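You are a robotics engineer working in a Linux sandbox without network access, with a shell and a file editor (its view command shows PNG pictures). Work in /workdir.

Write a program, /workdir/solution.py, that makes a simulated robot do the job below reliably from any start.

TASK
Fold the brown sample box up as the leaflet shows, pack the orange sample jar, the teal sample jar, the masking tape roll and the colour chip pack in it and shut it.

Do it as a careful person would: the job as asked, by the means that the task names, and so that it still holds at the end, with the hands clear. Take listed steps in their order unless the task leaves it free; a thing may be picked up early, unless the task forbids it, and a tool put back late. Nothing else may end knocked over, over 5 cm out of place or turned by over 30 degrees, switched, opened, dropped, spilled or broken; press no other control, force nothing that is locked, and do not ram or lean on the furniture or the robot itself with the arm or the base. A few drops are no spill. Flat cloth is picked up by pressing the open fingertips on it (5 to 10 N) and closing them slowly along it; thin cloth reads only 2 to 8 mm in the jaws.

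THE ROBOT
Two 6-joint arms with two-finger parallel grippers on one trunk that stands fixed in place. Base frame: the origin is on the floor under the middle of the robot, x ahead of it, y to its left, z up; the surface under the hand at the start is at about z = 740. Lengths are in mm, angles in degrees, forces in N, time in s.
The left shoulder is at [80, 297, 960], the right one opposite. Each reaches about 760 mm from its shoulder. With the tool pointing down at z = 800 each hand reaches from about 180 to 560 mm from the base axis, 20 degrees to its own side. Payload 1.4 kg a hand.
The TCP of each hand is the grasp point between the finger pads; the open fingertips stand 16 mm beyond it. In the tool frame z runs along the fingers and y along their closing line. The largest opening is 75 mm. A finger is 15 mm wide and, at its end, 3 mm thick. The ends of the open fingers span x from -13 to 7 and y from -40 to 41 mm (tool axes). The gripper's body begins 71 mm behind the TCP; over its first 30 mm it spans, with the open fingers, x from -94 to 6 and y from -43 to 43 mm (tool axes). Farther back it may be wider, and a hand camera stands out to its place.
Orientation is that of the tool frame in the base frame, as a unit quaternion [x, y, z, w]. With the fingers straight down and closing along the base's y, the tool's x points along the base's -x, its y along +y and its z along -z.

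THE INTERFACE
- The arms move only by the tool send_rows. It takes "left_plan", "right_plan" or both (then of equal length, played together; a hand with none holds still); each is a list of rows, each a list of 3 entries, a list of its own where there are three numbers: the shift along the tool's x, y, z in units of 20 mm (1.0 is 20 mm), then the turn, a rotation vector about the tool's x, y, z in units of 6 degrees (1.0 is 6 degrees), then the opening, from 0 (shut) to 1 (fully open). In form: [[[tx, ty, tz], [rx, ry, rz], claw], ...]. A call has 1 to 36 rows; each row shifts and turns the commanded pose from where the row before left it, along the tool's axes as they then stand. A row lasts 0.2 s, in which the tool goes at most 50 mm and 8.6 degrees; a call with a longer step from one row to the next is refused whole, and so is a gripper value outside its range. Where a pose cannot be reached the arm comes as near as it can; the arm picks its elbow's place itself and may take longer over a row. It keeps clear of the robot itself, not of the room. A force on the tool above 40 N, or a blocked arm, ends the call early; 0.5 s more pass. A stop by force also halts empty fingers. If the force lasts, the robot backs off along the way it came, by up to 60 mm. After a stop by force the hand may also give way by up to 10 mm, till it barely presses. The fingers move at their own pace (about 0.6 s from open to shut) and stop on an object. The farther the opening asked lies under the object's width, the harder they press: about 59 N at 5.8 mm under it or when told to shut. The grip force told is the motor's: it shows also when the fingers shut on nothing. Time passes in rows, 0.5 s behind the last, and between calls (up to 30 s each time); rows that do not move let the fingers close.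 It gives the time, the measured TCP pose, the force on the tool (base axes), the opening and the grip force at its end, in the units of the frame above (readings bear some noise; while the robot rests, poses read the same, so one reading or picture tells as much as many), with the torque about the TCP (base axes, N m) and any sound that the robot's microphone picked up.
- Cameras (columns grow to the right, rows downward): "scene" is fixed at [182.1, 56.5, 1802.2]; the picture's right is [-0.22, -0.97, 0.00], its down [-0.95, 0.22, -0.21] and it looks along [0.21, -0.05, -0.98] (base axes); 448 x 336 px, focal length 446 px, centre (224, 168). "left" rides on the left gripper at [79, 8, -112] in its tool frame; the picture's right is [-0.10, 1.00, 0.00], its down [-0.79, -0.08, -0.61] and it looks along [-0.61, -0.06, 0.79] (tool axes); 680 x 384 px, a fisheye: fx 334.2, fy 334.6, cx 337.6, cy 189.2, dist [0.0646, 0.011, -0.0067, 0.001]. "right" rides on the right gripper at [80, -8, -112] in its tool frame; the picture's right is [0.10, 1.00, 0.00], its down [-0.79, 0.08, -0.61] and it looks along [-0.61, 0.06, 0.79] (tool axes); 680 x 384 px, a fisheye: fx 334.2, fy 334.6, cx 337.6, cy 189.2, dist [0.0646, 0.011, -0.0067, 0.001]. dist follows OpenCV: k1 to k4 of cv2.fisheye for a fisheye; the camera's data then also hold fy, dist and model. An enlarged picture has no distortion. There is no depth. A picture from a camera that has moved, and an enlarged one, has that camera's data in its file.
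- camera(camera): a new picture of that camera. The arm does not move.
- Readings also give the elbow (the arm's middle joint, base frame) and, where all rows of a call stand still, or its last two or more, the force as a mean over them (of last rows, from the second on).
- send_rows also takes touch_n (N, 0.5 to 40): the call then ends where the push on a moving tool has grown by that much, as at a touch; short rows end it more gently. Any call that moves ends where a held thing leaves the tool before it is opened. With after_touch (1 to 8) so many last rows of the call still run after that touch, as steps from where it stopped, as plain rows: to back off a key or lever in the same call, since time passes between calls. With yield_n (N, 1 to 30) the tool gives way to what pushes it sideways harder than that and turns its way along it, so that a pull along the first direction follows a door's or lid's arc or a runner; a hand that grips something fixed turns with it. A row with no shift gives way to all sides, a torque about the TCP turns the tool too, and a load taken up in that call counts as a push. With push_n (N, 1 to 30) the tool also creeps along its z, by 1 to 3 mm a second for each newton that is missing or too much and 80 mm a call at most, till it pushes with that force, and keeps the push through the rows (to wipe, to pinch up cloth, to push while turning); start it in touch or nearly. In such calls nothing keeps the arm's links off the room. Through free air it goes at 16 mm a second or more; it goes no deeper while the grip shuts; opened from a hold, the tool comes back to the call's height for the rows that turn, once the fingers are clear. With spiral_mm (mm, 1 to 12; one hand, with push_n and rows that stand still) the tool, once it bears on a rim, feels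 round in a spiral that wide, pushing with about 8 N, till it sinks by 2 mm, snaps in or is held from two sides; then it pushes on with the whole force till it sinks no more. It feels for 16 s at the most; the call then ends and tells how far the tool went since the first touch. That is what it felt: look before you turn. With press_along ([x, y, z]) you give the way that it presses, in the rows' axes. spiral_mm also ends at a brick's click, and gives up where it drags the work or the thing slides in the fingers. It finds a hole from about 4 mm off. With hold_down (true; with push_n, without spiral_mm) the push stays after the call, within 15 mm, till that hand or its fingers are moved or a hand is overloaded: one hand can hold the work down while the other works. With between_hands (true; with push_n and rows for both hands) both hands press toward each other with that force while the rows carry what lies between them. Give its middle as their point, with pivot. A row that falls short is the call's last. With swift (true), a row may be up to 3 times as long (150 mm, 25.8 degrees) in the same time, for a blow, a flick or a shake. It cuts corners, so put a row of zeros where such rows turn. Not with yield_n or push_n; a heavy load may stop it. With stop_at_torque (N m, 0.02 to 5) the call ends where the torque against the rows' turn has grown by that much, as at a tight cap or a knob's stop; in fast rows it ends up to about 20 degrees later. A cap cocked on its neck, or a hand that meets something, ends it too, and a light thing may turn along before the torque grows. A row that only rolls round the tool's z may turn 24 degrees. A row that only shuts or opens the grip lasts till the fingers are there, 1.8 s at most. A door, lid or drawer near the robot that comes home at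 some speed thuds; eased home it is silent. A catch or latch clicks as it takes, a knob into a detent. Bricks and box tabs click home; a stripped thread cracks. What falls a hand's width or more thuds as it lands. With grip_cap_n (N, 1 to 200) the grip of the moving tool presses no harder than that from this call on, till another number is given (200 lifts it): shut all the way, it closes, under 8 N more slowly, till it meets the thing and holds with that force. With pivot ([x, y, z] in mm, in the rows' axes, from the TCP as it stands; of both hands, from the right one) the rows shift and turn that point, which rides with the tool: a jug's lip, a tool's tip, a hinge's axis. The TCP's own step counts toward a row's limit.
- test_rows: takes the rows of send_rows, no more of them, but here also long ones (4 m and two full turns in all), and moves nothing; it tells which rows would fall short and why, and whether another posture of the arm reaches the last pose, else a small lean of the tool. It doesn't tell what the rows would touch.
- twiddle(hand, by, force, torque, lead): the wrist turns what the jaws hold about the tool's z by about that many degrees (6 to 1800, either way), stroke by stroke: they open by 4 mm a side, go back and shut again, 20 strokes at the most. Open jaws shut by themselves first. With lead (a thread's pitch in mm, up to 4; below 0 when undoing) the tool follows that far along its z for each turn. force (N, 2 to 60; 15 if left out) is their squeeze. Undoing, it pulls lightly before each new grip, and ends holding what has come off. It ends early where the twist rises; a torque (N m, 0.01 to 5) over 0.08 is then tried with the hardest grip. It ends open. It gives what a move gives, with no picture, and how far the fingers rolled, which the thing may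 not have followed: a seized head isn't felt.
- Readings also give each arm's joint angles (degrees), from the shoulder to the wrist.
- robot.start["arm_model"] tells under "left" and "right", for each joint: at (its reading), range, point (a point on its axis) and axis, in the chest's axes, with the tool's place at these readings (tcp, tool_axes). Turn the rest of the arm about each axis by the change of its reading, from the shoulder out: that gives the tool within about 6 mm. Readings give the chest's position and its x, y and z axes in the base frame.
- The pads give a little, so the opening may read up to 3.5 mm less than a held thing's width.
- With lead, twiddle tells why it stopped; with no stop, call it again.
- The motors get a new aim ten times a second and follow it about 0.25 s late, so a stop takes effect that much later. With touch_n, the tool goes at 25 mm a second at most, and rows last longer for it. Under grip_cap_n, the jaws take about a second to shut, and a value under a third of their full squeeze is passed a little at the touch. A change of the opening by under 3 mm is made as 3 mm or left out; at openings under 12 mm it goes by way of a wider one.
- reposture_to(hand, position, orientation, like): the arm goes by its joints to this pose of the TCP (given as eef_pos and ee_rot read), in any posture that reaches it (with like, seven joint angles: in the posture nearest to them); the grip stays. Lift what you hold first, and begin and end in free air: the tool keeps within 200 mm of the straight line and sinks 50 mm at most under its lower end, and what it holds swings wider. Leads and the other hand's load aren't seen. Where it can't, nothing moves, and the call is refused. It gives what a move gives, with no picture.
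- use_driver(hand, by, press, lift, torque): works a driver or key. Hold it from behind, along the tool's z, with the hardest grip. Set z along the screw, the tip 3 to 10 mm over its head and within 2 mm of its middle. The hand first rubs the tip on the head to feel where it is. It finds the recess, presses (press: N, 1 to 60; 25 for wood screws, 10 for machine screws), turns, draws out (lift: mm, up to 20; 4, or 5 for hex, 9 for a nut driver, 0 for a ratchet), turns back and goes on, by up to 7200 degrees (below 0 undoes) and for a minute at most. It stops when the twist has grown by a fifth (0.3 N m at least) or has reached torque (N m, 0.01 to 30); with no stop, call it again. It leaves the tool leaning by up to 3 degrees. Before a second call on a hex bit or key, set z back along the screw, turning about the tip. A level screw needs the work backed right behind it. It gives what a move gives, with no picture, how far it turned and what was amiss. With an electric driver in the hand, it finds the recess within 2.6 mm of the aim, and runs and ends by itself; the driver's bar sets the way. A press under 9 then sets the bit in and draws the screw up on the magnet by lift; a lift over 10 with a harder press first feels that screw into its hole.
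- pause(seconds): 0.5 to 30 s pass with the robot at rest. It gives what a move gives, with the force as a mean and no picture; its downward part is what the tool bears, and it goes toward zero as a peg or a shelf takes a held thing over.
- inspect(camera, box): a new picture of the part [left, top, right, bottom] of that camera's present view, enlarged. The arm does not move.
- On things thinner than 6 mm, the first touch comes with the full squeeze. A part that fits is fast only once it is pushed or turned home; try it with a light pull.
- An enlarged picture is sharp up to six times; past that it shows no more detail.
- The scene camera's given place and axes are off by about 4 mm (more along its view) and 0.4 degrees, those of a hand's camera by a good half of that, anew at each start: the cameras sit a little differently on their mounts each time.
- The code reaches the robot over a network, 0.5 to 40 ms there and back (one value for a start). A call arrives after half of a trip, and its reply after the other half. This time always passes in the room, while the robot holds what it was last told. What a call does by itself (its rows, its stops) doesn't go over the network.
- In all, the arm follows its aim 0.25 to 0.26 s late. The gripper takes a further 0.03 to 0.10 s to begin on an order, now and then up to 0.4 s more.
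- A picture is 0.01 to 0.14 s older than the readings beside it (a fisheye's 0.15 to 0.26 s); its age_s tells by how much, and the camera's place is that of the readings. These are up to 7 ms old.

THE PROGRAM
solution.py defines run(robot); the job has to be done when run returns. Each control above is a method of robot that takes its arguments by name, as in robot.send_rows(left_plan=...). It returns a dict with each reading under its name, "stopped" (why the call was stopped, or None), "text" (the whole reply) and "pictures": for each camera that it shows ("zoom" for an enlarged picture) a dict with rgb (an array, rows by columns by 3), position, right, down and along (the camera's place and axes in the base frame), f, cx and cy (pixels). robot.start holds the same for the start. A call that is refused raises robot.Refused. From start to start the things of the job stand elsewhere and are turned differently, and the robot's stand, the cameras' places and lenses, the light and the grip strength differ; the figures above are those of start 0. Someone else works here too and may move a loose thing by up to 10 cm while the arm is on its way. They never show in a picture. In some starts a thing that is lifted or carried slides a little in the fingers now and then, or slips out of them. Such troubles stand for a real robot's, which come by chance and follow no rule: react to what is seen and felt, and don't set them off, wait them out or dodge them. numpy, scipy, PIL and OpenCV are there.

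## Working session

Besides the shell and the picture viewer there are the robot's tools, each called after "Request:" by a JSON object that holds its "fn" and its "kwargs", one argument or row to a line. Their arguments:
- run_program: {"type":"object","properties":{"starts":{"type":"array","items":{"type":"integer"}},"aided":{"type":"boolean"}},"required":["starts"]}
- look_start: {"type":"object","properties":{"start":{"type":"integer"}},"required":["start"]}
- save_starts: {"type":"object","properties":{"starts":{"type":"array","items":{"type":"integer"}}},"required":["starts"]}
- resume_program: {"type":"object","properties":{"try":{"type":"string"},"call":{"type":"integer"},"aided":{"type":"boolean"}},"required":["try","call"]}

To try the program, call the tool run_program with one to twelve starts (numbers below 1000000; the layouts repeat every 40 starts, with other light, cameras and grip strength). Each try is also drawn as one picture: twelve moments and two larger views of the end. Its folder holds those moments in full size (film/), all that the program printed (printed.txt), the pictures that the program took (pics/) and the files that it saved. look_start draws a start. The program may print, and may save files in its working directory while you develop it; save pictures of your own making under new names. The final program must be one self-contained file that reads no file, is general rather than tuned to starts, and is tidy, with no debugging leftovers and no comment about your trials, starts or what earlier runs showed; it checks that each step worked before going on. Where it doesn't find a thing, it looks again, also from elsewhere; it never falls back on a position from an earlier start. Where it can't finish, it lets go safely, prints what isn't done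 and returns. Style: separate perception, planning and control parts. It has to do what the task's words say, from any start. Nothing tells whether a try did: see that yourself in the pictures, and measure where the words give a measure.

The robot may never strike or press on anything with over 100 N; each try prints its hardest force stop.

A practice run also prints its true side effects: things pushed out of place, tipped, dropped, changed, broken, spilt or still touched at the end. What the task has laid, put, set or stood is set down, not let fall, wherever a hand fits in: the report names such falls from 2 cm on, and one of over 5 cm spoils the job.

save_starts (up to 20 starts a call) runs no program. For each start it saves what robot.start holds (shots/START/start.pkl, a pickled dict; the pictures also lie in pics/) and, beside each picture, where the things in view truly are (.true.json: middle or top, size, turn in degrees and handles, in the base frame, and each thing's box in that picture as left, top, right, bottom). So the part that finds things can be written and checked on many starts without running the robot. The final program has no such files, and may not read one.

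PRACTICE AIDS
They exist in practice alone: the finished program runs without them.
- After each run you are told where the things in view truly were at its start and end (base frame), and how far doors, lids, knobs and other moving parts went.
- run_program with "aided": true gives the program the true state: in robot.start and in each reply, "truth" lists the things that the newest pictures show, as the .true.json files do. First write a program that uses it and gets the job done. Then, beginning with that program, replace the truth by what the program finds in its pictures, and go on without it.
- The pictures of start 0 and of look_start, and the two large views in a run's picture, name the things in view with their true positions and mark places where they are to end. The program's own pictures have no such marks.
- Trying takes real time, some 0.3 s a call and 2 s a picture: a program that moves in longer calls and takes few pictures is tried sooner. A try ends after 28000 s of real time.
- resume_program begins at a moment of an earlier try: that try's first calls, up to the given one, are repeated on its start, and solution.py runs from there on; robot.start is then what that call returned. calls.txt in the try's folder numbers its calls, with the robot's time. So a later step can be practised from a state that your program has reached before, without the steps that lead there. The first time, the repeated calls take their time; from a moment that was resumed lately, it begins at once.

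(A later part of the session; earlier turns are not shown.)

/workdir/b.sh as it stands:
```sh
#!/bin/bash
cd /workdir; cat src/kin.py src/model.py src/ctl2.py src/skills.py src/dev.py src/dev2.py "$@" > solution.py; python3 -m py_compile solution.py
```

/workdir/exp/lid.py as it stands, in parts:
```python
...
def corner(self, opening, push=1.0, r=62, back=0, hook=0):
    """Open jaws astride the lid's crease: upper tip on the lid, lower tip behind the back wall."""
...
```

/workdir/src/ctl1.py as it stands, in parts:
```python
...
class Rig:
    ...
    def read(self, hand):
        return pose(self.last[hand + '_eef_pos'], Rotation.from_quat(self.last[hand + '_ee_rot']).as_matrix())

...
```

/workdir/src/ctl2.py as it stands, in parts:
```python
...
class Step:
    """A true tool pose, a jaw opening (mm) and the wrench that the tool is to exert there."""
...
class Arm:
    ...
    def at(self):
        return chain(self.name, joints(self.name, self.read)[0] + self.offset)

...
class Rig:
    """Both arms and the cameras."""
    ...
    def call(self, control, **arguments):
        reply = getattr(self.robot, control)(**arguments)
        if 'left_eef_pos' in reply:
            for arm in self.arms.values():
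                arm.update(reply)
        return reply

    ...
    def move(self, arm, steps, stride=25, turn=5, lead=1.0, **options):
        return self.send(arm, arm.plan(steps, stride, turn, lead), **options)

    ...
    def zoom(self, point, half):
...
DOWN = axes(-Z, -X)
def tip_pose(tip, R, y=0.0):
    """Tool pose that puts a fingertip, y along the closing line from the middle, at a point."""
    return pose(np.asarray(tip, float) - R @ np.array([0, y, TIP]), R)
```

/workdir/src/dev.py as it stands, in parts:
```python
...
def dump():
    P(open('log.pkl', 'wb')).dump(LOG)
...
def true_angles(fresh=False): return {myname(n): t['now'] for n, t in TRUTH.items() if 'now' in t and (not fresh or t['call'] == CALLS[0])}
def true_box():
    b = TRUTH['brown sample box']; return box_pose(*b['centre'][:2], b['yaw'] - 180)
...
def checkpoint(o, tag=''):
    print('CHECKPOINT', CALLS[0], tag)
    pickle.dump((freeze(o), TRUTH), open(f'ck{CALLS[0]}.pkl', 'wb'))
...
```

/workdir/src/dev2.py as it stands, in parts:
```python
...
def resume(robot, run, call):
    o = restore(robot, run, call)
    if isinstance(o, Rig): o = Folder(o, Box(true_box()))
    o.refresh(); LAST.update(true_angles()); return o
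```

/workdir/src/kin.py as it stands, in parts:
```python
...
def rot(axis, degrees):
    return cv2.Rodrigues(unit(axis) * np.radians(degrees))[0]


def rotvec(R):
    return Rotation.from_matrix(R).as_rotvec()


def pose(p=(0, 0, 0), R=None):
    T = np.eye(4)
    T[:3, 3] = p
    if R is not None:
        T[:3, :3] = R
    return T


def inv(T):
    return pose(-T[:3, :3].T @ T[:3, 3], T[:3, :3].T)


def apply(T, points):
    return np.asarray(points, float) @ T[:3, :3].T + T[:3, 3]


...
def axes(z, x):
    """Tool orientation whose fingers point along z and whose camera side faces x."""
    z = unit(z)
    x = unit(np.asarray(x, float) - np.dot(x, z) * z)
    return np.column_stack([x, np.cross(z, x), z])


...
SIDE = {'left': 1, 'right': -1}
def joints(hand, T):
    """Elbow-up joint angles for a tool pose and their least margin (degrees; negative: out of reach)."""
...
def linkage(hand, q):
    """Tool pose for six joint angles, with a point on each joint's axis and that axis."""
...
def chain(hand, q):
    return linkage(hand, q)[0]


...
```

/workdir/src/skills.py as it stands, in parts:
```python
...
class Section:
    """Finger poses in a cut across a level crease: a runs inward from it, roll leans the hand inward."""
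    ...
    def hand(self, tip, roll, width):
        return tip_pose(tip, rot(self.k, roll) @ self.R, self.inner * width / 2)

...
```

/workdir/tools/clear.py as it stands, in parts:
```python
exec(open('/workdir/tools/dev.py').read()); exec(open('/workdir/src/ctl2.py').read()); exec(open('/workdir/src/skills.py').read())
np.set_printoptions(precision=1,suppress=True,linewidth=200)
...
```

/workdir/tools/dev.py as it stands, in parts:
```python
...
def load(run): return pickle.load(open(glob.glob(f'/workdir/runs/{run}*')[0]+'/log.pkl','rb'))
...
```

Request:
{"fn": "resume_program", "kwargs": {
  "try": "057_start17",
  "call": 778,
  "aided": true
}}

```text
start 17: the program ran to its end; ended at 1232 s after 25 calls; force stops 0; side effects: sample box inner is still touched; sample box lid is still touched; sample box flap is still touched; picture: runs/058_start17/film.png
truly, at the start (base frame, mm): brown sample box middle [404.0, -114.0, 741.0], turned -171.0 degrees; orange sample jar middle [305.0, 228.0, 759.0], turned -87.0 degrees; brown sample box inside top [404.0, -115.0, 743.0], turned -171.0 degrees; teal sample jar middle [309.0, 152.0, 759.0], turned -87.0 degrees; masking tape roll middle [395.0, 231.0, 753.0], turned -177.0 degrees; colour chip pack middle [399.0, 155.0, 753.0], turned -87.0 degrees; brown sample box right front ear middle [270.0, -21.0, 741.0], turned to -0.0 degrees (shut 90.0, open 0.0); picking tray middle [355.0, 193.0, 747.0], turned -87.0 degrees; brown sample box right side middle [287.0, -132.0, 741.0], turned to -0.0 degrees (shut 90.0, open 0.0); brown sample box front wall middle [386.0, -2.0, 741.0], turned to -0.0 degrees (shut 90.0, open 0.0); brown sample box wall top middle [382.0, 28.0, 741.0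], turned to 0.0 degrees (shut 90.0, open 0.0); brown sample box inner wall middle [377.0, 57.0, 741.0], turned to 0.0 degrees (shut 90.0, open 0.0); folded teal t-shirt middle [364.0, 478.0, 792.0], turned -90.0 degrees; brown sample box right back ear middle [305.0, -243.0, 741.0], turned to 0.0 degrees (shut 90.0, open 0.0); folded teal t-shirt middle [377.0, 477.0, 771.0], turned -89.0 degrees; folded teal t-shirt middle [368.0, 480.0, 750.0], turned -91.0 degrees
truly, at the end (base frame, mm): brown sample box middle [386.0, -150.0, 741.0], turned 169.0 degrees; orange sample jar middle [305.0, 228.0, 759.0], turned -87.0 degrees; teal sample jar middle [309.0, 152.0, 759.0], turned -87.0 degrees; masking tape roll middle [395.0, 231.0, 753.0], turned -177.0 degrees; colour chip pack middle [399.0, 155.0, 753.0], turned -87.0 degrees; brown sample box lid flap middle [400.0, -81.0, 802.0], turned to 100.7 degrees (shut 90.0, open 0.0); brown sample box wall top middle [402.0, -68.0, 795.0], turned to 80.6 degrees (shut 90.0, open 0.0); brown sample box back wall middle [369.0, -237.0, 768.0], turned to 86.8 degrees (shut 90.0, open 0.0); brown sample box inner wall middle [402.0, -72.0, 769.0], turned to 98.5 degrees (shut 90.0, open 0.0); brown sample box front wall middle [403.0, -65.0, 768.0], turned to 89.5 degrees (shut 90.0, open 0.0); brown sample box right front ear middle [341.0, -56.0, 768.0], turned to 89.6 degrees (shut 90.0, open 0.0); brown sample box right back ear middle [309.0, -220.0, 768.0], turned to 89.4 degrees (shut 90.0, open 0.0); brown sample box lid middle [384.0, -159.0, 809.0], turned to 82.8 degrees (shut 90.0, open 0.0); brown sample box left back ear middle [431.0, -244.0, 768.0], turned to 89.4 degrees (shut 90.0, open 0.0); brown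 sample box right lid wing middle [301.0, -136.0, 790.0], turned to 92.7 degrees (shut 90.0, open 0.0); brown sample box right side middle [296.0, -132.0, 768.0], turned to 89.6 degrees (shut 90.0, open 0.0)
truly, parts that move: brown sample box right front ear turns from 90 (shut) to 0 (open) degrees: -0 at the start, -0 to 89.6 on the way, 89.6 at the end; brown sample box right side turns from 90 (shut) to 0 (open) degrees: -0 at the start, -0 to 89.6 on the way, 89.6 at the end; brown sample box front wall turns from 90 (shut) to 0 (open) degrees: -0 at the start, -0 to 89.6 on the way, 89.5 at the end; brown sample box wall top turns from 90 (shut) to 0 (open) degrees: 0 at the start, 0 to 80.6 on the way, 80.6 at the end; brown sample box inner wall turns from 90 (shut) to 0 (open) degrees: 0 at the start, 0 to 98.5 on the way, 98.5 at the end; brown sample box right back ear turns from 90 (shut) to 0 (open) degrees: 0 at the start, 0 to 90 on the way, 89.4 at the end; brown sample box back wall turns from 90 (shut) to 0 (open) degrees: 90.5 at the start, 86.7 to 90.5 on the way, 86.8 at the end; brown sample box lid flap turns from 90 (shut) to 0 (open) degrees: 53.5 at the start, 53.5 to 103.4 on the way, 100.7 at the end
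785 low L [110.2  66.4] R [-96.2  31.3] back 90.2 lid 71.9 flap 53.5 box v 4.1 168.0
787 push 95 L [102.   58.1] R [-95.6  31.9] back 89.9 lid 71.6 flap 65.2 box v 4.5 168.0
     tip v 99.4
789 push 88 L [96.2 57.3] R [-95.5  32.7] back 89.8 lid 70.5 flap 73.2 box v 4.5 167.0
     tip v 94.0
791 push 83 L [91.7 58.3] R [-95.3  33.7] back 90.0 lid 69.3 flap 79.4 box v 4.5 167.0
     tip v 89.8
793 push 79 L [85.  58.2] R [-94.9  34.5] back 90.0 lid 68.2 flap 88.5 box v 4.5 168.0
     tip v 83.0
795 push 76 L [80.4 58. ] R [-95.1  34.9] back 90.0 lid 67.7 flap 94.5 box v 4.5 168.0
     tip v 78.4
797 push 73 L [79.9 58. ] R [-95.1  35. ] back 90.0 lid 67.6 flap 95.0 box v 4.5 168.0
     tip v 78.0
799 push 70 L [76.  57.8] R [-95.  35.] back 89.9 lid 67.4 flap 100.2 box v 5.5 168.0
     tip v 73.8
CHECKPOINT 799 
801 down 16 L [76.8 54.3] R [-94.2  36.8] back 90.5 lid 68.2 flap 103.4 box v 7.5 169.0
803 down 10 L [76.7 52.6] R [-98.3  35.1] back 86.7 lid 82.7 flap 101.0 box v 7.5 169.0
CHECKPOINT 803
```

```bash
cd /workdir && cat > exp/e45.py <<'EOF'
def run(robot):
    f = resume(robot,'058',803); box=f.box; rig=f.rig; arm=f.arm; left=rig.arms['left']
    try:
        cut = Section(box, 'front', 53, 0, -1, 20); v=box.B[:3,1].copy(); B=box.B.copy()
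        def where(tag):
            t=apply(inv(B)@left.at,[0,0,16]); r=apply(inv(B)@arm.at,[0,-37.5,16])
            rig.zoom(box.at(0,0,30),200); a=true_angles()
            print(CALLS[0],tag,'L',t[1:],'R',r[1:],'back',a['back'],'lid',a['lid'],'flap',a['flap'],'box v',apply(inv(B),true_box()[:3,3])[1].round(1),TRUTH['brown sample box']['yaw'])
            return a
        L=left.goal.T
        rig.move(left,[Step(pose(8*v+8*Z)@L),Step(pose(25*v+50*Z)@L)],stride=5); where('left off')
        for a,p in ((5,1.3),(0,1.5),(0,2.5)):
            rig.move(arm,[corner(f,a,p)],stride=5); where('down %d'%a)
        checkpoint(f)
        R=box.B[:3,:3]@cut.R*0+cut.hand(np.zeros(3),-30,0)[:3,:3]
        tip=lambda z,F=0: Step(tip_pose(box.at(0,62,z),R),0,-F*Z,box.at(0,62,z))
        rig.move(left,[tip(80),tip(60)],stride=10); where('on')
        rig.move(left,[tip(54,12)],lead=0); where('pressed')
        rig.call('pause',seconds=10)
        checkpoint(f)
        rig.move(left,[tip(54,0),tip(110)],stride=10); where('left free')
        rig.move(arm,[corner(f,0,0)],stride=5); rig.move(arm,[pose(30*Z-15*v)@arm.goal.T],stride=5); where('right free')
        rig.call('pause',seconds=20); where('later')
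        checkpoint(f)
    except Failure as e: print(e)
    finally: dump()
EOF
./b.sh exp/over.py exp/lid.py exp/e45.py
```

```text
(no output)
```

Request:
{"fn": "resume_program", "kwargs": {
  "try": "058_start17",
  "call": 803,
  "aided": true
}}

```text
start 17: the program ran to its end; ended at 1278 s after 21 calls; force stops 0; side effects: none; picture: runs/059_start17/film.png
truly, at the start (base frame, mm): brown sample box middle [404.0, -114.0, 741.0], turned -171.0 degrees; orange sample jar middle [305.0, 228.0, 759.0], turned -87.0 degrees; brown sample box inside top [404.0, -115.0, 743.0], turned -171.0 degrees; teal sample jar middle [309.0, 152.0, 759.0], turned -87.0 degrees; masking tape roll middle [395.0, 231.0, 753.0], turned -177.0 degrees; colour chip pack middle [399.0, 155.0, 753.0], turned -87.0 degrees; brown sample box right front ear middle [270.0, -21.0, 741.0], turned to -0.0 degrees (shut 90.0, open 0.0); picking tray middle [355.0, 193.0, 747.0], turned -87.0 degrees; brown sample box right side middle [287.0, -132.0, 741.0], turned to -0.0 degrees (shut 90.0, open 0.0); brown sample box front wall middle [386.0, -2.0, 741.0], turned to -0.0 degrees (shut 90.0, open 0.0); brown sample box wall top middle [382.0, 28.0, 741.0], turned to 0.0 degrees (shut 90.0, open 0.0); brown sample box inner wall middle [377.0, 57.0, 741.0], turned to 0.0 degrees (shut 90.0, open 0.0); folded teal t-shirt middle [364.0, 478.0, 792.0], turned -90.0 degrees; brown sample box right back ear middle [305.0, -243.0, 741.0], turned to 0.0 degrees (shut 90.0, open 0.0); folded teal t-shirt middle [377.0, 477.0, 771.0], turned -89.0 degrees; folded teal t-shirt middle [368.0, 480.0, 750.0], turned -91.0 degrees
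truly, at the end (base frame, mm): brown sample box middle [385.0, -148.0, 742.0], turned 169.0 degrees; orange sample jar middle [305.0, 228.0, 759.0], turned -87.0 degrees; brown sample box inside top [385.0, -150.0, 743.0], turned 169.0 degrees; teal sample jar middle [309.0, 152.0, 759.0], turned -87.0 degrees; masking tape roll middle [395.0, 231.0, 753.0], turned -177.0 degrees; colour chip pack middle [399.0, 155.0, 753.0], turned -87.0 degrees; brown sample box back wall middle [369.0, -234.0, 768.0], turned to 87.7 degrees (shut 90.0, open 0.0); brown sample box wall top middle [401.0, -66.0, 795.0], turned to 80.6 degrees (shut 90.0, open 0.0); brown sample box right back ear middle [308.0, -218.0, 768.0], turned to 89.5 degrees (shut 90.0, open 0.0); brown sample box lid middle [384.0, -155.0, 791.0], turned to 94.6 degrees (shut 90.0, open 0.0); brown sample box left back ear middle [431.0, -242.0, 768.0], turned to 89.5 degrees (shut 90.0, open 0.0); brown sample box inner wall middle [401.0, -70.0, 769.0], turned to 98.5 degrees (shut 90.0, open 0.0); brown sample box front wall middle [402.0, -63.0, 768.0], turned to 89.5 degrees (shut 90.0, open 0.0); brown sample box lid flap middle [400.0, -74.0, 766.0], turned to 85.2 degrees (shut 90.0, open 0.0); brown sample box right front ear middle [340.0, -54.0, 768.0], turned to 89.6 degrees (shut 90.0, open 0.0); brown sample box right lid wing middle [300.0, -136.0, 770.0], turned to 92.1 degrees (shut 90.0, open 0.0)
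truly, parts that move: brown sample box right front ear turns from 90 (shut) to 0 (open) degrees: -0 at the start, -0 to 89.6 on the way, 89.6 at the end; brown sample box right side turns from 90 (shut) to 0 (open) degrees: -0 at the start, -0 to -0 on the way, -0 at the end; brown sample box front wall turns from 90 (shut) to 0 (open) degrees: -0 at the start, -0 to 89.5 on the way, 89.5 at the end; brown sample box wall top turns from 90 (shut) to 0 (open) degrees: 0 at the start, 0 to 80.6 on the way, 80.6 at the end; brown sample box inner wall turns from 90 (shut) to 0 (open) degrees: 0 at the start, 0 to 98.5 on the way, 98.5 at the end; brown sample box right back ear turns from 90 (shut) to 0 (open) degrees: 0 at the start, 0 to 90 on the way, 89.5 at the end; brown sample box back wall turns from 90 (shut) to 0 (open) degrees: 89.9 at the start, 86.7 to 90.5 on the way, 87.7 at the end; brown sample box lid flap turns from 90 (shut) to 0 (open) degrees: 53.5 at the start, 53.5 to 103.4 on the way, 85.2 at the end
806 left off L [ 92.1 102.4] R [-108.9   33.1] back 87.1 lid 86.3 flap 91.4 box v -2.9 169.0
808 down 5 L [ 92.2 103.5] R [-102.9   28.5] back 90.5 lid 91.9 flap 88.4 box v -0.2 169.0
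810 down 0 L [ 92.1 103.6] R [-104.    33.1] back 90.5 lid 91.9 flap 88.4 box v -0.2 169.0
812 down 0 L [ 92.  103.8] R [-104.9   33.1] back 90.5 lid 91.9 flap 88.4 box v -0.2 169.0
CHECKPOINT 812 
814 on L [63.7 60.3] R [-104.9   33. ] back 90.5 lid 91.9 flap 88.4 box v -0.2 169.0
816 pressed L [67.8 44.1] R [-104.9   33. ] back 90.5 lid 91.9 flap 88.4 box v -0.2 169.0
CHECKPOINT 817 
819 left free L [ 63.  105.8] R [-104.8   33.1] back 90.5 lid 91.9 flap 88.4 box v 0.8 169.0
822 right free L [ 64.3 105.6] R [-113.2   59.6] back 87.7 lid 94.6 flap 85.2 box v 1.8 169.0
824 later L [ 63.1 109.3] R [-114.    61.9] back 87.7 lid 94.6 flap 85.2 box v 1.8 169.0
CHECKPOINT 824
```

```bash
cd /workdir; cat exp/flatfit.py exp/e3.py tools/dev.py tools/layouts.py; python3 tools/layouts.py; cat runs/007*/printed.txt | tail -30
```

```text
half=[(86.2,198.2),(89.3,141),(93.3,141),(95.2,143.6),(133.4,143.6),(143.3,123.5),(143.3,84),(145,84),(145,-84),(143.3,-84),(143.3,-123.5),(133.4,-143.6),(95.2,-143.6),(88,-146.7),(96.7,-148.3),(105.8,-154.5),(114.8,-164.3),(124,-179.7),(132.2,-197),(132.2,-279.3),(88,-296.3),(88,-303.5),(82.5,-303.5),(70.8,-348.2)]
o=np.array(mirrored(half))
pts=[];nrm=[]
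for a,b in zip(o,np.roll(o,-1,0)):
    L=np.linalg.norm(b-a)
    if L<12: continue
    n=int(L/5);t=(b-a)/L
    for s in (np.arange(n)+.5)/n: pts.append(a+(b-a)*s);nrm.append([-t[1],t[0]])
pts=np.c_[np.array(pts),np.full(len(pts),1.5)];nrm=np.c_[np.array(nrm),np.zeros(len(pts))]
def cardness(rgb):
    l=np.log(cv2.GaussianBlur(rgb.astype('f'),(0,0),0.6)+4)
    a=l[...,0]-l[...,1];b=l[...,1]-l[...,2]
    m=(a>0.12)&(a<0.4)&(b>0.15)&(b<0.45)&(l[...,0]>4.5)
    a0,b0=np.median(a[m]),np.median(b[m])
    return np.exp(-((a-a0)**2+(b-b0)**2)/(2*0.12**2)), l.mean(-1)
def fit(view,B):
    c,lum=cardness(view.rgb);H,W=c.shape
    P=apply(B,pts);N=nrm@B[:3,:3].T
    low=pts.copy();low[:,2]=-1.5;low=apply(B,low)
    facing=((view.T[:3,3]-P)*N).sum(1)>0
    P[facing]=low[facing]
    cb=cv2.GaussianBlur(c,(0,0),3)
    px=view.project(P);n=view.project(P+N)-px;n/=np.linalg.norm(n,axis=1,keepdims=True)
    def S(im,p): return ndimage.map_coordinates(im,[p[...,1],p[...,0]],order=1,cval=np.nan)
    best=(-1,)
    for rx in np.arange(-7,7.1,1):
      for ry in np.arange(-7,7.1,1):
        for rz in (-4,-2,0,2,4):
          T=view.T@pose(R=Rotation.from_rotvec(np.radians([rx,ry,rz])).as_matrix());p=view.project(P,T)
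          s=np.nansum(S(cb,p-5*n)-S(cb,p+5*n))
          if s>best[0]:best=(s,T)
    T=best[1]
    for rad in (14,10,6,4,3):
        px=view.project(P,T);t=view.project(P+np.cross(Z,N),T)-px;t/=np.linalg.norm(t,axis=1,keepdims=True);n2=np.c_[-t[:,1],t[:,0]];n=n2*np.sign((n2*n).sum(1))[:,None]
        s=np.arange(-rad-3,rad+3.1,0.5);q=px[:,None]+s[None,:,None]*n[:,None]
        pr=S(c,q);g=pr[:,:-4]-pr[:,4:];g=np.nan_to_num(g);k=g.argmax(1)
        ok=(g.max(1)>0.35)&(k>0)&(k<g.shape[1]-1);k=np.clip(k,1,g.shape[1]-2);i=np.arange(len(k))
        off=s[k+2]+0.5*0.5*(g[i,k-1]-g[i,k+1])/np.minimum(g[i,k-1]-2*g[i,k]+g[i,k+1],-1e-6)
        tgt=px+off[:,None]*n
        ok&=np.nan_to_num(S(lum,tgt+3*n))>4.2
        def res(x): return ((view.project(P[ok],T@pose(x[:3],Rotation.from_rotvec(x[3:]/300).as_matrix()))-tgt[ok])*n[ok]).sum(1)
        r=least_squares(res,np.zeros(6),loss='cauchy',f_scale=max(0.4,rad/6));x=r.x
        T=T@pose(x[:3],Rotation.from_rotvec(x[3:]/300).as_matrix())
    cov=np.linalg.inv(r.jac.T@r.jac+1e-6*np.eye(6))*0.25
    return T,ok.sum(),np.median(abs(r.fun)),np.sqrt(np.diag(cov)).max()

def run(robot):
    g = Rig(robot)
    g.scene = View(robot.start['pictures']['scene'])
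    b=g.truth['brown sample box']; B=box_pose(*b['centre'][:2],b['yaw']-180)
    for h in ('right','left'):
        M=inv(g.read(h))@View(robot.start['pictures'][h]).T
        data=[]
        if h=='right': poses=[pose(apply(B,[u,v,z]),rot(Z,a)@DOWN) for u,v,z,a in ((-20,0,150,0),(0,30,110,50),(-20,-60,120,-40),(0,-20,100,90))]
        else: poses=[pose(apply(B,[u,v,z]),rot(Z,-50)@rot(Y,-t)@rot(Z,a)@DOWN) for u,v,z,a,t in ((-20,100,150,0,5),(0,60,130,50,20),(-20,70,120,-40,15),(0,60,110,90,25))]
        for T in poses:
            g.go(h,[T,T,T]); g.show('cal',h); g.settle(h); g.show('  settled',h); v=g.look(h); Tc,n,e,sd=fit(v,B); print(n,e,sd)
            data.append((joints(h,v.T@inv(M))[0],Tc,sd))
        def res(p):
            o=[]
            for q,Tc,sd in data:
                T=chain(h,q+p[:6])@M@nudge(p[6:]);k=np.array([0,0,280.])
                o+=[(apply(T,k)-apply(Tc,k))/1,np.degrees(rotvec(T[:3,:3].T@Tc[:3,:3]))/(0.2+0.2*sd)]
            return np.r_[np.concatenate(o),p[:6]/2,p[6:9]/1.5,p[9:]/0.25]
        r=least_squares(res,np.zeros(12)); print(h,'offset',np.round(r.x,2).tolist(),r.fun.std())
        g.offset[h]=r.x[:6]; g.goal[h]=g.at(h)
        if h=='right':
            g.go(h,[tip_pose(apply(B,[0,-40,20]),DOWN)],claw=0); g.settle(h)
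            for z in (10,5,0,-5,-10,-15,-20,-30):
                g.go(h,[tip_pose(apply(B,[0,-40,z+1.5]),DOWN)]*3); g.show('z%d'%z,h)
            g.zoom(apply(B,[0,-40,20])); g.angles()
            for d in (5,10,15,20,30):
                g.go(h,[tip_pose(apply(B,[0,-40-d,-20]),DOWN)]*3); g.show('v%d'%d,h)
            g.zoom(apply(B,[0,-40,20])); g.angles()
            g.go(h,[tip_pose(apply(B,[0,-70,30]),DOWN),pose([300,-330,900],DOWN)],claw=0)
            g.go(h,[g.goal[h]],claw=1)
            g.look('scene'); b=g.truth['brown sample box']; B=box_pose(*b['centre'][:2],b['yaw']-180)
    g.go('left',[pose([300,200,900],DOWN)])
    g.dump()
import pickle,sys,glob
exec(open('/workdir/src/kin.py').read()); exec(open('/workdir/src/model.py').read())
np.set_printoptions(precision=2,suppress=True,linewidth=200)
from scipy.optimize import least_squares
from scipy import ndimage
def load(run): return pickle.load(open(glob.glob(f'/workdir/runs/{run}*')[0]+'/log.pkl','rb'))
def tcp(st,h): return pose(st[h+'_eef_pos'],Rotation.from_quat(st[h+'_ee_rot']).as_matrix())
def trueB(r):
    b=[t for t in r['truth'] if t['name']=='brown sample box'][0]
    return box_pose(b['centre'][0],b['centre'][1],b['yaw']-180)
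def draw(view,B,angles,T=None,im=None,col=(0,255,0)):
    im=view.rgb[:,:,::-1].copy() if im is None else im
    for n,P in panel_poses(B,angles).items():
        o=np.array(PANELS[n][3]);o=np.c_[o,np.full(len(o),1.5)]
        pts=np.concatenate([np.linspace(a,b,8) for a,b in zip(o,np.roll(o,-1,0))])
        px=view.project(apply(P,pts),T)
        cv2.polylines(im,[np.clip(px*16,-1e6,1e6).astype(np.int32)],True,col,1,cv2.LINE_AA,4)
    return im
def grid(ims,cols,out='/workdir/tmp/a.png',sc=1):
    ims=[cv2.resize(i,None,fx=sc,fy=sc,interpolation=cv2.INTER_AREA if sc<1 else cv2.INTER_CUBIC) for i in ims]
    H=max(i.shape[0] for i in ims);W=max(i.shape[1] for i in ims)
    o=[cv2.copyMakeBorder(i,0,H-i.shape[0],0,W-i.shape[1],0) for i in ims]
    while len(o)%cols:o.append(o[0]*0)
    cv2.imwrite(out,np.vstack([np.hstack(o[i:i+cols]) for i in range(0,len(o),cols)]))
import json,glob,numpy as np
def layout(n):
    o={}
    for f in glob.glob(f'/workdir/shots/{n}/pics/*.true.json'):
        d=json.load(open(f)); d=d if isinstance(d,list) else d.get('things',d)
        for t in d: o[t['name']]=t
    return o
if __name__=='__main__':
    for n in range(40):
        o=layout(n); b=o['brown sample box']; t=o.get('picking tray'); s=o.get('folded teal t-shirt')
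        items=[o[k]['centre'] for k in o if 'jar' in k and 'goal' not in k or k in('masking tape roll','colour chip pack')]
        print(n,'box',b['centre'][:2],round(b['yaw']%360-180),'tray',t and (t['centre'][:2],t['yaw']),'edge',s and round((s['centre'][0]-217-47)/50)*50+47,'min item y',min(i[1] for i in items),len(items))
    print(o.keys()); print(o['picking tray'])
0 box [478.0, -85.0] 25 tray ([482.0, 263.0], -90.0) edge 197 min item y 223.0 4
1 box [389.0, -294.0] 19 tray None edge 197 min item y -14.0 4
2 box [454.0, -108.0] -6 tray ([473.0, 209.0], -94.0) edge 297 min item y 167.0 4
3 box [326.0, -279.0] -3 tray ([335.0, 110.0], -92.0) edge None min item y 68.0 4
4 box [468.0, -188.0] -4 tray ([419.0, 177.0], -95.0) edge 247 min item y 134.0 4
5 box [521.0, -169.0] -13 tray None edge 347 min item y 156.0 4
6 box [419.0, -106.0] 6 tray ([376.0, 213.0], -76.0) edge None min item y 164.0 4
7 box [455.0, -166.0] 18 tray None edge 297 min item y 165.0 4
8 box [350.0, -208.0] 26 tray ([370.0, 141.0], -79.0) edge 197 min item y 94.0 4
9 box [432.0, -161.0] 20 tray None edge 297 min item y 148.0 4
10 box [484.0, -261.0] 19 tray ([535.0, 49.0], -96.0) edge None min item y 5.0 4
11 box [372.0, -251.0] 3 tray ([402.0, 78.0], -86.0) edge 197 min item y 36.0 4
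12 box [488.0, -213.0] 5 tray None edge 347 min item y 117.0 4
13 box [294.0, -129.0] 7 tray ([360.0, 178.0], -86.0) edge None min item y 136.0 4
14 box [449.0, -163.0] 21 tray None edge 247 min item y 114.0 4
15 box [446.0, -169.0] -7 tray None edge 297 min item y 66.0 4
16 box [423.0, -177.0] 13 tray ([430.0, 182.0], -100.0) edge 197 min item y 136.0 4
17 box [404.0, -114.0] 9 tray ([355.0, 193.0], -87.0) edge 147 min item y 152.0 4
18 box [348.0, -145.0] 29 tray ([400.0, 170.0], -87.0) edge None min item y 130.0 4
19 box [432.0, -148.0] -1 tray None edge 197 min item y 135.0 4
20 box [290.0, -302.0] 21 tray None edge 147 min item y -24.0 4
21 box [396.0, -242.0] -23 tray None edge 197 min item y 55.0 4
22 box [435.0, -171.0] -14 tray None edge 247 min item y 132.0 4
23 box [381.0, -243.0] 16 tray None edge 197 min item y 33.0 4
24 box [518.0, -185.0] -3 tray ([478.0, 132.0], -84.0) edge 297 min item y 89.0 4
25 box [427.0, -257.0] 3 tray ([383.0, 85.0], -85.0) edge 197 min item y 43.0 4
26 box [404.0, -240.0] -8 tray None edge 247 min item y 17.0 4
27 box [437.0, -205.0] 7 tray ([418.0, 120.0], -68.0) edge 247 min item y 67.0 4
28 box [358.0, -108.0] 5 tray ([419.0, 188.0], -103.0) edge 147 min item y 140.0 4
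29 box [472.0, -229.0] 15 tray ([496.0, 88.0], -102.0) edge 297 min item y 40.0 4
30 box [528.0, -240.0] -23 tray None edge 297 min item y 18.0 4
31 box [369.0, -204.0] 16 tray ([417.0, 111.0], -88.0) edge None min item y 71.0 4
32 box [399.0, -224.0] 6 tray None edge 197 min item y 40.0 4
33 box [386.0, -114.0] 13 tray None edge 197 min item y 173.0 4
34 box [512.0, -189.0] -7 tray None edge 297 min item y 83.0 4
35 box [460.0, -199.0] 0 tray None edge 247 min item y 51.0 4
36 box [465.0, -118.0] 6 tray None edge 297 min item y 141.0 4
37 box [344.0, -171.0] 34 tray ([404.0, 142.0], -86.0) edge None min item y 101.0 4
38 box [419.0, -127.0] -9 tray ([425.0, 218.0], -79.0) edge 247 min item y 172.0 4
39 box [379.0, -160.0] 3 tray ([461.0, 186.0], -104.0) edge 247 min item y 137.0 4
dict_keys(['brown sample box', 'orange sample jar', 'brown sample box inside', 'teal sample jar', 'masking tape roll', 'colour chip pack', 'brown sample box right front ear', 'brown sample box right side', 'brown sample box front wall', 'brown sample box wall top', 'brown sample box inner wall', 'picking tray', 'folded teal t-shirt', 'brown sample box right back ear', 'brown sample box back wall'])
{'name': 'picking tray', 'centre': [461.0, 186.0, 747.0], 'size': [170.0, 200.0, 14.0], 'yaw': -104.0, 'tilt': 0, 'foot_top_z': [740.0, 754.0], 'box': [250, 55, 400, 204]}
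106 0.16270531443935005 1.266327867652791
right offset [0.49, 0.02, 0.09, -0.3, 1.35, -0.13, -0.01, -0.16, -0.29, -0.03, 0.03, 0.02] 0.5687791550637835
z10 r t 28.9 at [ 411.8 -152.9  770.5] off [1.5 0.7 1.5] rot [ 0.1 -0.3  0.1] F [-1.4 -0.8  1.8] w 0.0 43.8 
z5 r t 30.0 at [ 413.3 -152.2  767. ] off [3.  1.3 3. ] rot [ 0.2 -0.5  0. ] F [ 0.6 -0.1  2. ] w 0.0 43.8 
z0 r t 31.1 at [ 412.3 -152.7  760.9] off [2.1 0.8 1.9] rot [ 0.1 -0.4  0.1] F [-0.7  0.2  2.3] w 0.0 44.1 
z-5 r t 32.3 at [ 412.6 -152.   757.8] off [2.4 1.5 3.8] rot [ 0.1 -0.4  0.1] F [0.5 0.1 5.4] w 0.0 44.0 
z-10 r t 33.4 at [ 412.6 -152.2  757.5] off [2.4 1.3 8.5] rot [ 0.1 -0.4  0.1] F [0.1 0.6 7.8] w 0.0 43.8 
z-15 r t 34.5 at [ 412.6 -152.2  757.3] off [ 2.4  1.3 13.3] rot [ 0.2 -0.4 -0.1] F [-0.5 -0.4  8.9] w 0.0 43.7 
z-20 r t 35.7 at [ 412.6 -152.4  757. ] off [ 2.4  1.1 18. ] rot [ 0.2 -0.4 -0.1] F [-0.2  0.2 10.6] w 0.0 43.7 
z-30 r t 36.8 at [ 412.7 -152.9  756.3] off [ 2.5  0.7 27.3] rot [ 0.4 -0.3 -0.2] F [-2.6 -1.5 17.3] w 0.0 43.7 
    {} [([404.0, -114.0, 741.0], -171.0, 0)]
v5 r t 38.0 at [ 413.1 -153.3  757.4] off [ 2.1  5.2 19.9] rot [ 0.9 -0.3 -0.1] F [1.6 2.5 7.2] w 0.0 43.5 
v10 r t 39.1 at [ 413.4 -154.1  757.4] off [ 1.6  9.3 19.9] rot [ 1.5 -0.1  0.1] F [2.5 1.9 8.2] w 0.0 43.1 
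v15 r t 40.2 at [ 413.7 -154.7  757.3] off [ 1.1 13.7 19.8] rot [ 2.6 -0.   0. ] F [2.2 3.3 7.3] w 0.0 43.8 
v20 r t 41.4 at [ 414.4 -156.5  757.4] off [ 1.  16.8 19.9] rot [ 3.6 -0.   0.2] F [3.4 4.7 7.9] w 0.0 43.7 
v30 r t 42.5 at [ 416.5 -162.5  757.1] off [ 1.6 20.7 19.6] rot [4.7 0.1 0.5] F [2.5 5.3 8. ] w 0.0 44.2 
    {} [([407.0, -120.0, 741.0], -171.0, 0)]
cal l t 50.2 at [371.2 -25.5 892.6] off [-0.4  0.9  1.1] rot [-0.   0.1 -0.4] F [-3.2  4.  -1. ] w 74.9 0.1 
  settled l t 53.9 at [371.3 -24.9 890.3] off [-0.3  1.5 -1.2] rot [0.3 0.2 0.4] F [ 0.3  1.  -2.2] w 74.9 0.1 
92 0.10834968552014757 0.6947953574913973
cal l t 57.2 at [396.3 -61.1 864.2] off [-1.3  1.6 -7.3] rot [ 0.6  0.8 -0. ] F [ 6.2 -5.3 -0.4] w 74.9 0.0 
  settled l t 59.1 at [397.4 -63.  871.5] off [-0.2 -0.3  0. ] rot [ 0.   0.1 -0.1] F [ 1.2 -0.4 -2.7] w 74.9 0.1 
158 0.10338474754955995 0.7111139600253353
cal l t 64.0 at [376.4 -55.5 855. ] off [ 0.1  0.5 -6.5] rot [0.5 0.5 0.1] F [ 4.8 -6.2 -0.3] w 74.9 0.0 
  settled l t 67.7 at [377.1 -56.2 861.9] off [ 0.8 -0.2  0.4] rot [-0.1 -0.   0.1] F [-4.7  4.1  0.2] w 74.9 0.1 
94 0.06459174321844043 0.7643503013001122
cal l t 74.2 at [394.9 -63.1 845.2] off [-2.7 -0.4 -6.3] rot [ 0.7  0.7 -0.1] F [ 3.9 -3.6 -1. ] w 74.9 0.0 
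  settled l t 77.9 at [397.5 -63.9 852.5] off [-0.1 -1.2  1. ] rot [0. 0. 0.] F [ 1.1 -0.9  0.8] w 74.9 0.1 
89 0.09981106234038523 1.2235968199709988
left offset [-1.12, 3.56, -3.97, 4.21, 0.29, -5.04, -1.39, 2.19, -0.14, 0.06, -0.07, 0.15] 1.0549119302292174
```

```bash
cd /workdir && cat > exp/e46.py <<'EOF'
import time
def run(robot):
    rig=Rig(robot); arm=rig.arms['right']
    def row(A,B):
        D=inv(A)@B; return [(D[:3,3]/20).tolist(),(np.degrees(rotvec(D[:3,:3]))/6).tolist(),1.0]
    mid=pose([380,-250,860],DOWN)
    t0=time.time()
    for T in (tip_pose([280,-150,760],rot(Y,-45)@axes(-Z,Y)),tip_pose([380,-150,760],rot(Y,-58)@axes(-Z,Y)),tip_pose([220,-250,760],axes(-Z,-X)),tip_pose([280,-150,760],rot(Y,58)@axes(-Z,Y))):
        r=robot.test_rows(right_plan=[row(arm.read,mid),row(mid,T)])
        print({k:v for k,v in r.items() if k not in('pictures',)}, joints('right',T))
    print(time.time()-t0)
    print(robot.start['text'][:1500] if 'text' in robot.start else robot.start.keys())
EOF
./b.sh exp/e46.py
```

```text
(no output)
```

Request:
{"fn": "run_program", "kwargs": {
  "starts": [17]
}}

```text
start 17: the program ran to its end; ended at 0 s after 4 calls; force stops 0; side effects: none; picture: runs/060_start17/film.png
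truly, at the start (base frame, mm): brown sample box middle [404.0, -114.0, 741.0], turned -171.0 degrees; orange sample jar middle [305.0, 228.0, 759.0], turned -87.0 degrees; brown sample box inside top [404.0, -115.0, 743.0], turned -171.0 degrees; teal sample jar middle [309.0, 152.0, 759.0], turned -87.0 degrees; masking tape roll middle [395.0, 231.0, 753.0], turned -177.0 degrees; colour chip pack middle [399.0, 155.0, 753.0], turned -87.0 degrees; brown sample box right front ear middle [270.0, -21.0, 741.0], turned to -0.0 degrees (shut 90.0, open 0.0); picking tray middle [355.0, 193.0, 747.0], turned -87.0 degrees; brown sample box right side middle [287.0, -132.0, 741.0], turned to -0.0 degrees (shut 90.0, open 0.0); brown sample box front wall middle [386.0, -2.0, 741.0], turned to -0.0 degrees (shut 90.0, open 0.0); brown sample box wall top middle [382.0, 28.0, 741.0], turned to 0.0 degrees (shut 90.0, open 0.0); brown sample box inner wall middle [377.0, 57.0, 741.0], turned to 0.0 degrees (shut 90.0, open 0.0); folded teal t-shirt middle [364.0, 478.0, 792.0], turned -90.0 degrees; brown sample box right back ear middle [305.0, -243.0, 741.0], turned to 0.0 degrees (shut 90.0, open 0.0); folded teal t-shirt middle [377.0, 477.0, 771.0], turned -89.0 degrees; folded teal t-shirt middle [368.0, 480.0, 750.0], turned -91.0 degrees
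truly, at the end (base frame, mm): brown sample box middle [404.0, -114.0, 741.0], turned -171.0 degrees; orange sample jar middle [305.0, 228.0, 759.0], turned -87.0 degrees; brown sample box inside top [404.0, -115.0, 743.0], turned -171.0 degrees; teal sample jar middle [309.0, 152.0, 759.0], turned -87.0 degrees; masking tape roll middle [395.0, 231.0, 753.0], turned -177.0 degrees; colour chip pack middle [399.0, 155.0, 753.0], turned -87.0 degrees; brown sample box right front ear middle [270.0, -21.0, 741.0], turned to -0.0 degrees (shut 90.0, open 0.0); picking tray middle [355.0, 193.0, 747.0], turned -87.0 degrees; brown sample box right side middle [287.0, -132.0, 741.0], turned to -0.0 degrees (shut 90.0, open 0.0); brown sample box front wall middle [386.0, -2.0, 741.0], turned to -0.0 degrees (shut 90.0, open 0.0); brown sample box wall top middle [382.0, 28.0, 741.0], turned to 0.0 degrees (shut 90.0, open 0.0); brown sample box inner wall middle [377.0, 57.0, 741.0], turned to 0.0 degrees (shut 90.0, open 0.0); folded teal t-shirt middle [364.0, 478.0, 792.0], turned -90.0 degrees; brown sample box right back ear middle [305.0, -243.0, 741.0], turned to 0.0 degrees (shut 90.0, open 0.0); folded teal t-shirt middle [377.0, 477.0, 771.0], turned -89.0 degrees; folded teal t-shirt middle [368.0, 480.0, 750.0], turned -91.0 degrees
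truly, parts that move: brown sample box right front ear turns from 90 (shut) to 0 (open) degrees: -0 at the start, -0 to -0 on the way, -0 at the end; brown sample box right side turns from 90 (shut) to 0 (open) degrees: -0 at the start, -0 to -0 on the way, -0 at the end; brown sample box front wall turns from 90 (shut) to 0 (open) degrees: -0 at the start, -0 to -0 on the way, -0 at the end; brown sample box wall top turns from 90 (shut) to 0 (open) degrees: 0 at the start, 0 to 0 on the way, 0 at the end; brown sample box inner wall turns from 90 (shut) to 0 (open) degrees: 0 at the start, 0 to 0 on the way, 0 at the end; brown sample box right back ear turns from 90 (shut) to 0 (open) degrees: 0 at the start, 0 to 0 on the way, 0 at the end
{'stopped': None, 'text': 'right hand would fall short: row 2 (row 2: joint 3 at its end (1 is at the shoulder); short by 20.0 mm and 11.0 degrees; no clear posture reaches the last pose from here; it does with the tool turned by [15.0, 21.0, 15.0] degrees about the base axes)', 'right hand would fall short': 'row 2 (row 2: joint 3 at its end (1 is at the shoulder); short by 20.0 mm and 11.0 degrees; no clear posture reaches the last pose from here; it does with the tool turned by [15.0, 21.0, 15.0] degrees about the base axes)'} (array([ 49.3,  23.7, 176.1, -53. , 122.4, 129.4]), np.float64(-11.44785499465516))
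{'stopped': None, 'text': 'every row is in reach', 'every row is in reach': ''} (array([ 32.7,  46.5, 164.4, -84.4, 117.2, 108.8]), np.float64(3.6425643164631936))
{'stopped': None, 'text': 'every row is in reach', 'every row is in reach': ''} (array([ 13.8,   9.2, 148.7,  22.1,  90. ,  13.8]), np.float64(26.32284413802654))
{'stopped': None, 'text': 'right hand would fall short: row 2 (row 2: joint 4 at its end (1 is at the shoulder); short by 30.0 mm and 20.0 degrees; no clear posture reaches the last pose from here; it does with the tool turned by [8.0, 0.0, -13.0] degrees about the base axes)', 'right hand would fall short': 'row 2 (row 2: joint 4 at its end (1 is at the shoulder); short by 30.0 mm and 20.0 degrees; no clear posture reaches the last pose from here; it does with the tool turned by [8.0, 0.0, -13.0] degrees about the base axes)'} (array([15.8, 66.8, 78.5, 91.7, 76.6, 98.5]), np.float64(-3.6979958820037666))
0.3339095115661621
t: 0.0
left_eef_pos: [305.2, 252.6, 1005.1]
left_ee_rot: [0.003, 1.0, 0.005, 0.001]
left_ft_force: [0.4, 0.0, 0.1]
left_torque: [0.0, 0.0, -0.01]
left_width: 74.9
left_finger_force: 0.0
left_joint angles: [9.7, 4.8, 0.0, 93.9, 81.4, 90.6, 9.4]
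left_elbow: [100.7, 293.1, 1223.1]
right_eef_pos: [265.7, -50.7, 1005.8]
right_ee_rot: [-0.007, 1.0, 0.004, -0.004]
right_ft_force: [0.7, -0.6, 1.7]
right_torque: [-0.03, -0.01, -0.01]
right_width: 74.9
right_finger_force: 0.0
right_joint angles: [44.8, 18.5, 0.0, 77.2, 84.4, 89.5, 44.0]
right_elbow: [132.9, -227.1, 1209.9]
chest position: [0.0, 0.2, 959.9]
chest axes: [[1.0, -0.0004, 0.0], [0.0004, 1.0, 0.0], [0.0, 0.0, 1.0]]
```

```bash
cd /workdir && cat > exp/e47.py <<'EOF'
import time
def run(robot):
    rig=Rig(robot); rng=np.random.default_rng(0); out=[]
    def row(A,B):
        D=inv(A)@B; return [(D[:3,3]/20).tolist(),(np.degrees(rotvec(D[:3,:3]))/6).tolist(),1.0]
    t0=time.time()
    while len(out)<2500 and time.time()-t0<500:
        h='right' if len(out)%5 else 'left'; arm=rig.arms[h]
        tip=[rng.uniform(170,420),rng.uniform(-480,60)*-SIDE[h],rng.uniform(740,850)]
        a=rng.uniform(0,2*np.pi); tilt=rng.uniform(0,62)
        T=tip_pose(tip,rot([np.cos(a),np.sin(a),0],tilt)@rot(Z,rng.uniform(-180,180))@DOWN)
        q,m=joints(h,T)
        if m<2: continue
        mid=pose([400,250*SIDE[h],900],DOWN); q0=joints(h,mid)[0]
        P=[arm.read,mid]+[chain(h,q0+(q-q0)*s) for s in (.25,.5,.75,1)]
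        r=robot.test_rows(**{h+'_plan':[row(A,B) for A,B in zip(P,P[1:])]})
        out.append((h,T,q,r['text']))
    pickle.dump(out,open('body.pkl','wb')); print(len(out),time.time()-t0)
    import collections
    print(collections.Counter(re.sub(r'[-\d.]+','',o[3])[:150] for o in out).most_common(12))
EOF
./b.sh exp/e47.py
```

```text
(no output)
```

Request:
{"fn": "run_program", "kwargs": {
  "starts": [17],
  "aided": true
}}

```text
start 17: the program ran to its end; ended at 81 s after 2500 calls; force stops 0; side effects: none; picture: runs/061_start17/film.png
truly, at the start (base frame, mm): brown sample box middle [404.0, -114.0, 741.0], turned -171.0 degrees; orange sample jar middle [305.0, 228.0, 759.0], turned -87.0 degrees; brown sample box inside top [404.0, -115.0, 743.0], turned -171.0 degrees; teal sample jar middle [309.0, 152.0, 759.0], turned -87.0 degrees; masking tape roll middle [395.0, 231.0, 753.0], turned -177.0 degrees; colour chip pack middle [399.0, 155.0, 753.0], turned -87.0 degrees; brown sample box right front ear middle [270.0, -21.0, 741.0], turned to -0.0 degrees (shut 90.0, open 0.0); picking tray middle [355.0, 193.0, 747.0], turned -87.0 degrees; brown sample box right side middle [287.0, -132.0, 741.0], turned to -0.0 degrees (shut 90.0, open 0.0); brown sample box front wall middle [386.0, -2.0, 741.0], turned to -0.0 degrees (shut 90.0, open 0.0); brown sample box wall top middle [382.0, 28.0, 741.0], turned to 0.0 degrees (shut 90.0, open 0.0); brown sample box inner wall middle [377.0, 57.0, 741.0], turned to 0.0 degrees (shut 90.0, open 0.0); folded teal t-shirt middle [364.0, 478.0, 792.0], turned -90.0 degrees; brown sample box right back ear middle [305.0, -243.0, 741.0], turned to 0.0 degrees (shut 90.0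, open 0.0); folded teal t-shirt middle [377.0, 477.0, 771.0], turned -89.0 degrees; folded teal t-shirt middle [368.0, 480.0, 750.0], turned -91.0 degrees
truly, at the end (base frame, mm): brown sample box middle [404.0, -114.0, 741.0], turned -171.0 degrees; orange sample jar middle [305.0, 228.0, 759.0], turned -87.0 degrees; brown sample box inside top [404.0, -115.0, 743.0], turned -171.0 degrees; teal sample jar middle [309.0, 152.0, 759.0], turned -87.0 degrees; masking tape roll middle [395.0, 231.0, 753.0], turned -177.0 degrees; colour chip pack middle [399.0, 155.0, 753.0], turned -87.0 degrees; brown sample box right front ear middle [270.0, -21.0, 741.0], turned to -0.0 degrees (shut 90.0, open 0.0); picking tray middle [355.0, 193.0, 747.0], turned -87.0 degrees; brown sample box right side middle [287.0, -132.0, 741.0], turned to -0.0 degrees (shut 90.0, open 0.0); brown sample box front wall middle [386.0, -2.0, 741.0], turned to -0.0 degrees (shut 90.0, open 0.0); brown sample box wall top middle [382.0, 28.0, 741.0], turned to 0.0 degrees (shut 90.0, open 0.0); brown sample box inner wall middle [377.0, 57.0, 741.0], turned to 0.0 degrees (shut 90.0, open 0.0); folded teal t-shirt middle [364.0, 478.0, 792.0], turned -90.0 degrees; brown sample box right back ear middle [305.0, -243.0, 741.0], turned to 0.0 degrees (shut 90.0, open 0.0); folded teal t-shirt middle [377.0, 477.0, 771.0], turned -89.0 degrees; folded teal t-shirt middle [368.0, 480.0, 750.0], turned -91.0 degrees
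truly, parts that move: brown sample box right front ear turns from 90 (shut) to 0 (open) degrees: -0 at the start, -0 to -0 on the way, -0 at the end; brown sample box right side turns from 90 (shut) to 0 (open) degrees: -0 at the start, -0 to -0 on the way, -0 at the end; brown sample box front wall turns from 90 (shut) to 0 (open) degrees: -0 at the start, -0 to -0 on the way, -0 at the end; brown sample box wall top turns from 90 (shut) to 0 (open) degrees: 0 at the start, 0 to 0 on the way, 0 at the end; brown sample box inner wall turns from 90 (shut) to 0 (open) degrees: 0 at the start, 0 to 0 on the way, 0 at the end; brown sample box right back ear turns from 90 (shut) to 0 (open) degrees: 0 at the start, 0 to 0 on the way, 0 at the end
2500 216.35688662528992
[('every row is in reach', 1892), ("right hand would fall short: row  (row : the arm would meet the robot's body; short by  mm and  degrees; no clear posture reaches the last pose from h", 372), ("left hand would fall short: row  (row : the arm would meet the robot's body; short by  mm and  degrees; no clear posture reaches the last pose from he", 66), ('left hand would fall short: row ,  (row : the arm would meet the other arm; short by  mm and  degrees; no clear posture reaches the last pose from her', 59), ("right hand would fall short: row ,  (row : the arm would meet the robot's body; short by  mm and  degrees; no clear posture reaches the last pose from", 51), ('left hand would fall short: row  (row : the arm would meet the other arm; short by  mm and  degrees; no clear posture reaches the last pose from here;', 28), ('left hand would fall short: row , ,  (row : the arm would meet the other arm; short by  mm and  degrees; no clear posture reaches the last pose from h', 16), ("left hand would fall short: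 row ,  (row : the arm would meet the robot's body; short by  mm and  degrees; no clear posture reaches the last pose from ", 5), ("right hand would fall short: row , ,  (row : the arm would meet the robot's body; short by  mm and  degrees; no clear posture reaches the last pose fr", 3), ('right hand would fall short: row  (row : the arm would meet the other arm; short by  mm and  degrees; no clear posture reaches the last pose from here', 2), ('right hand would fall short: row  (row : the arm would meet the other arm; short by  mm and  degrees; another posture of the arm reaches the last pose', 2), ('left hand would fall short: row ,  (row : the arm would meet the other arm; short by  mm and  degrees; another posture of the arm reaches the last pos', 2)]
```

```bash
cd /workdir && cat > tools/body.py <<'EOF'
exec(open('/workdir/tools/dev.py').read())
import matplotlib; matplotlib.use('Agg'); import matplotlib.pyplot as plt
D=pickle.load(open('runs/061_start17/body.pkl','rb'))
D=[d for d in D if 'other arm' not in d[3]]
bad=np.array(['body' in d[3] for d in D])
def pts(h,T,q):
    _,P,_=linkage(h,q)
    o={'tip':apply(T,[0,0,16]),'rail+':apply(T,[-90,43,-77]),'rail-':apply(T,[-90,-43,-77]),'cam':apply(T,[86,0,-122]),'wrist':apply(T,[-44,0,-166]),'j4':P[3]}
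    return {k:v*[1,-SIDE[h],1] for k,v in o.items()}
A=[pts(d[0],d[1],d[2]) for d in D]
fig,ax=plt.subplots(2,4,figsize=(18,9))
for i,k in enumerate(('tip','cam','wrist','j4')):
    p=np.array([a[k] for a in A])
    ax[0,i].scatter(p[:,0],p[:,1],c=np.where(bad,'r','g'),s=4); ax[0,i].set_title(k+' xy')
    ax[1,i].scatter(p[:,0],p[:,2],c=np.where(bad,'r','g'),s=4); ax[1,i].set_title(k+' xz')
plt.tight_layout(); plt.savefig('tmp/a.png',dpi=80)
EOF
python3 tools/body.py
```

```text
Traceback (most recent call last):
  File "/workdir/tools/body.py", line 2, in <module>
    import matplotlib; matplotlib.use('Agg'); import matplotlib.pyplot as plt
    ^^^^^^^^^^^^^^^^^
ModuleNotFoundError: No module named 'matplotlib'
```

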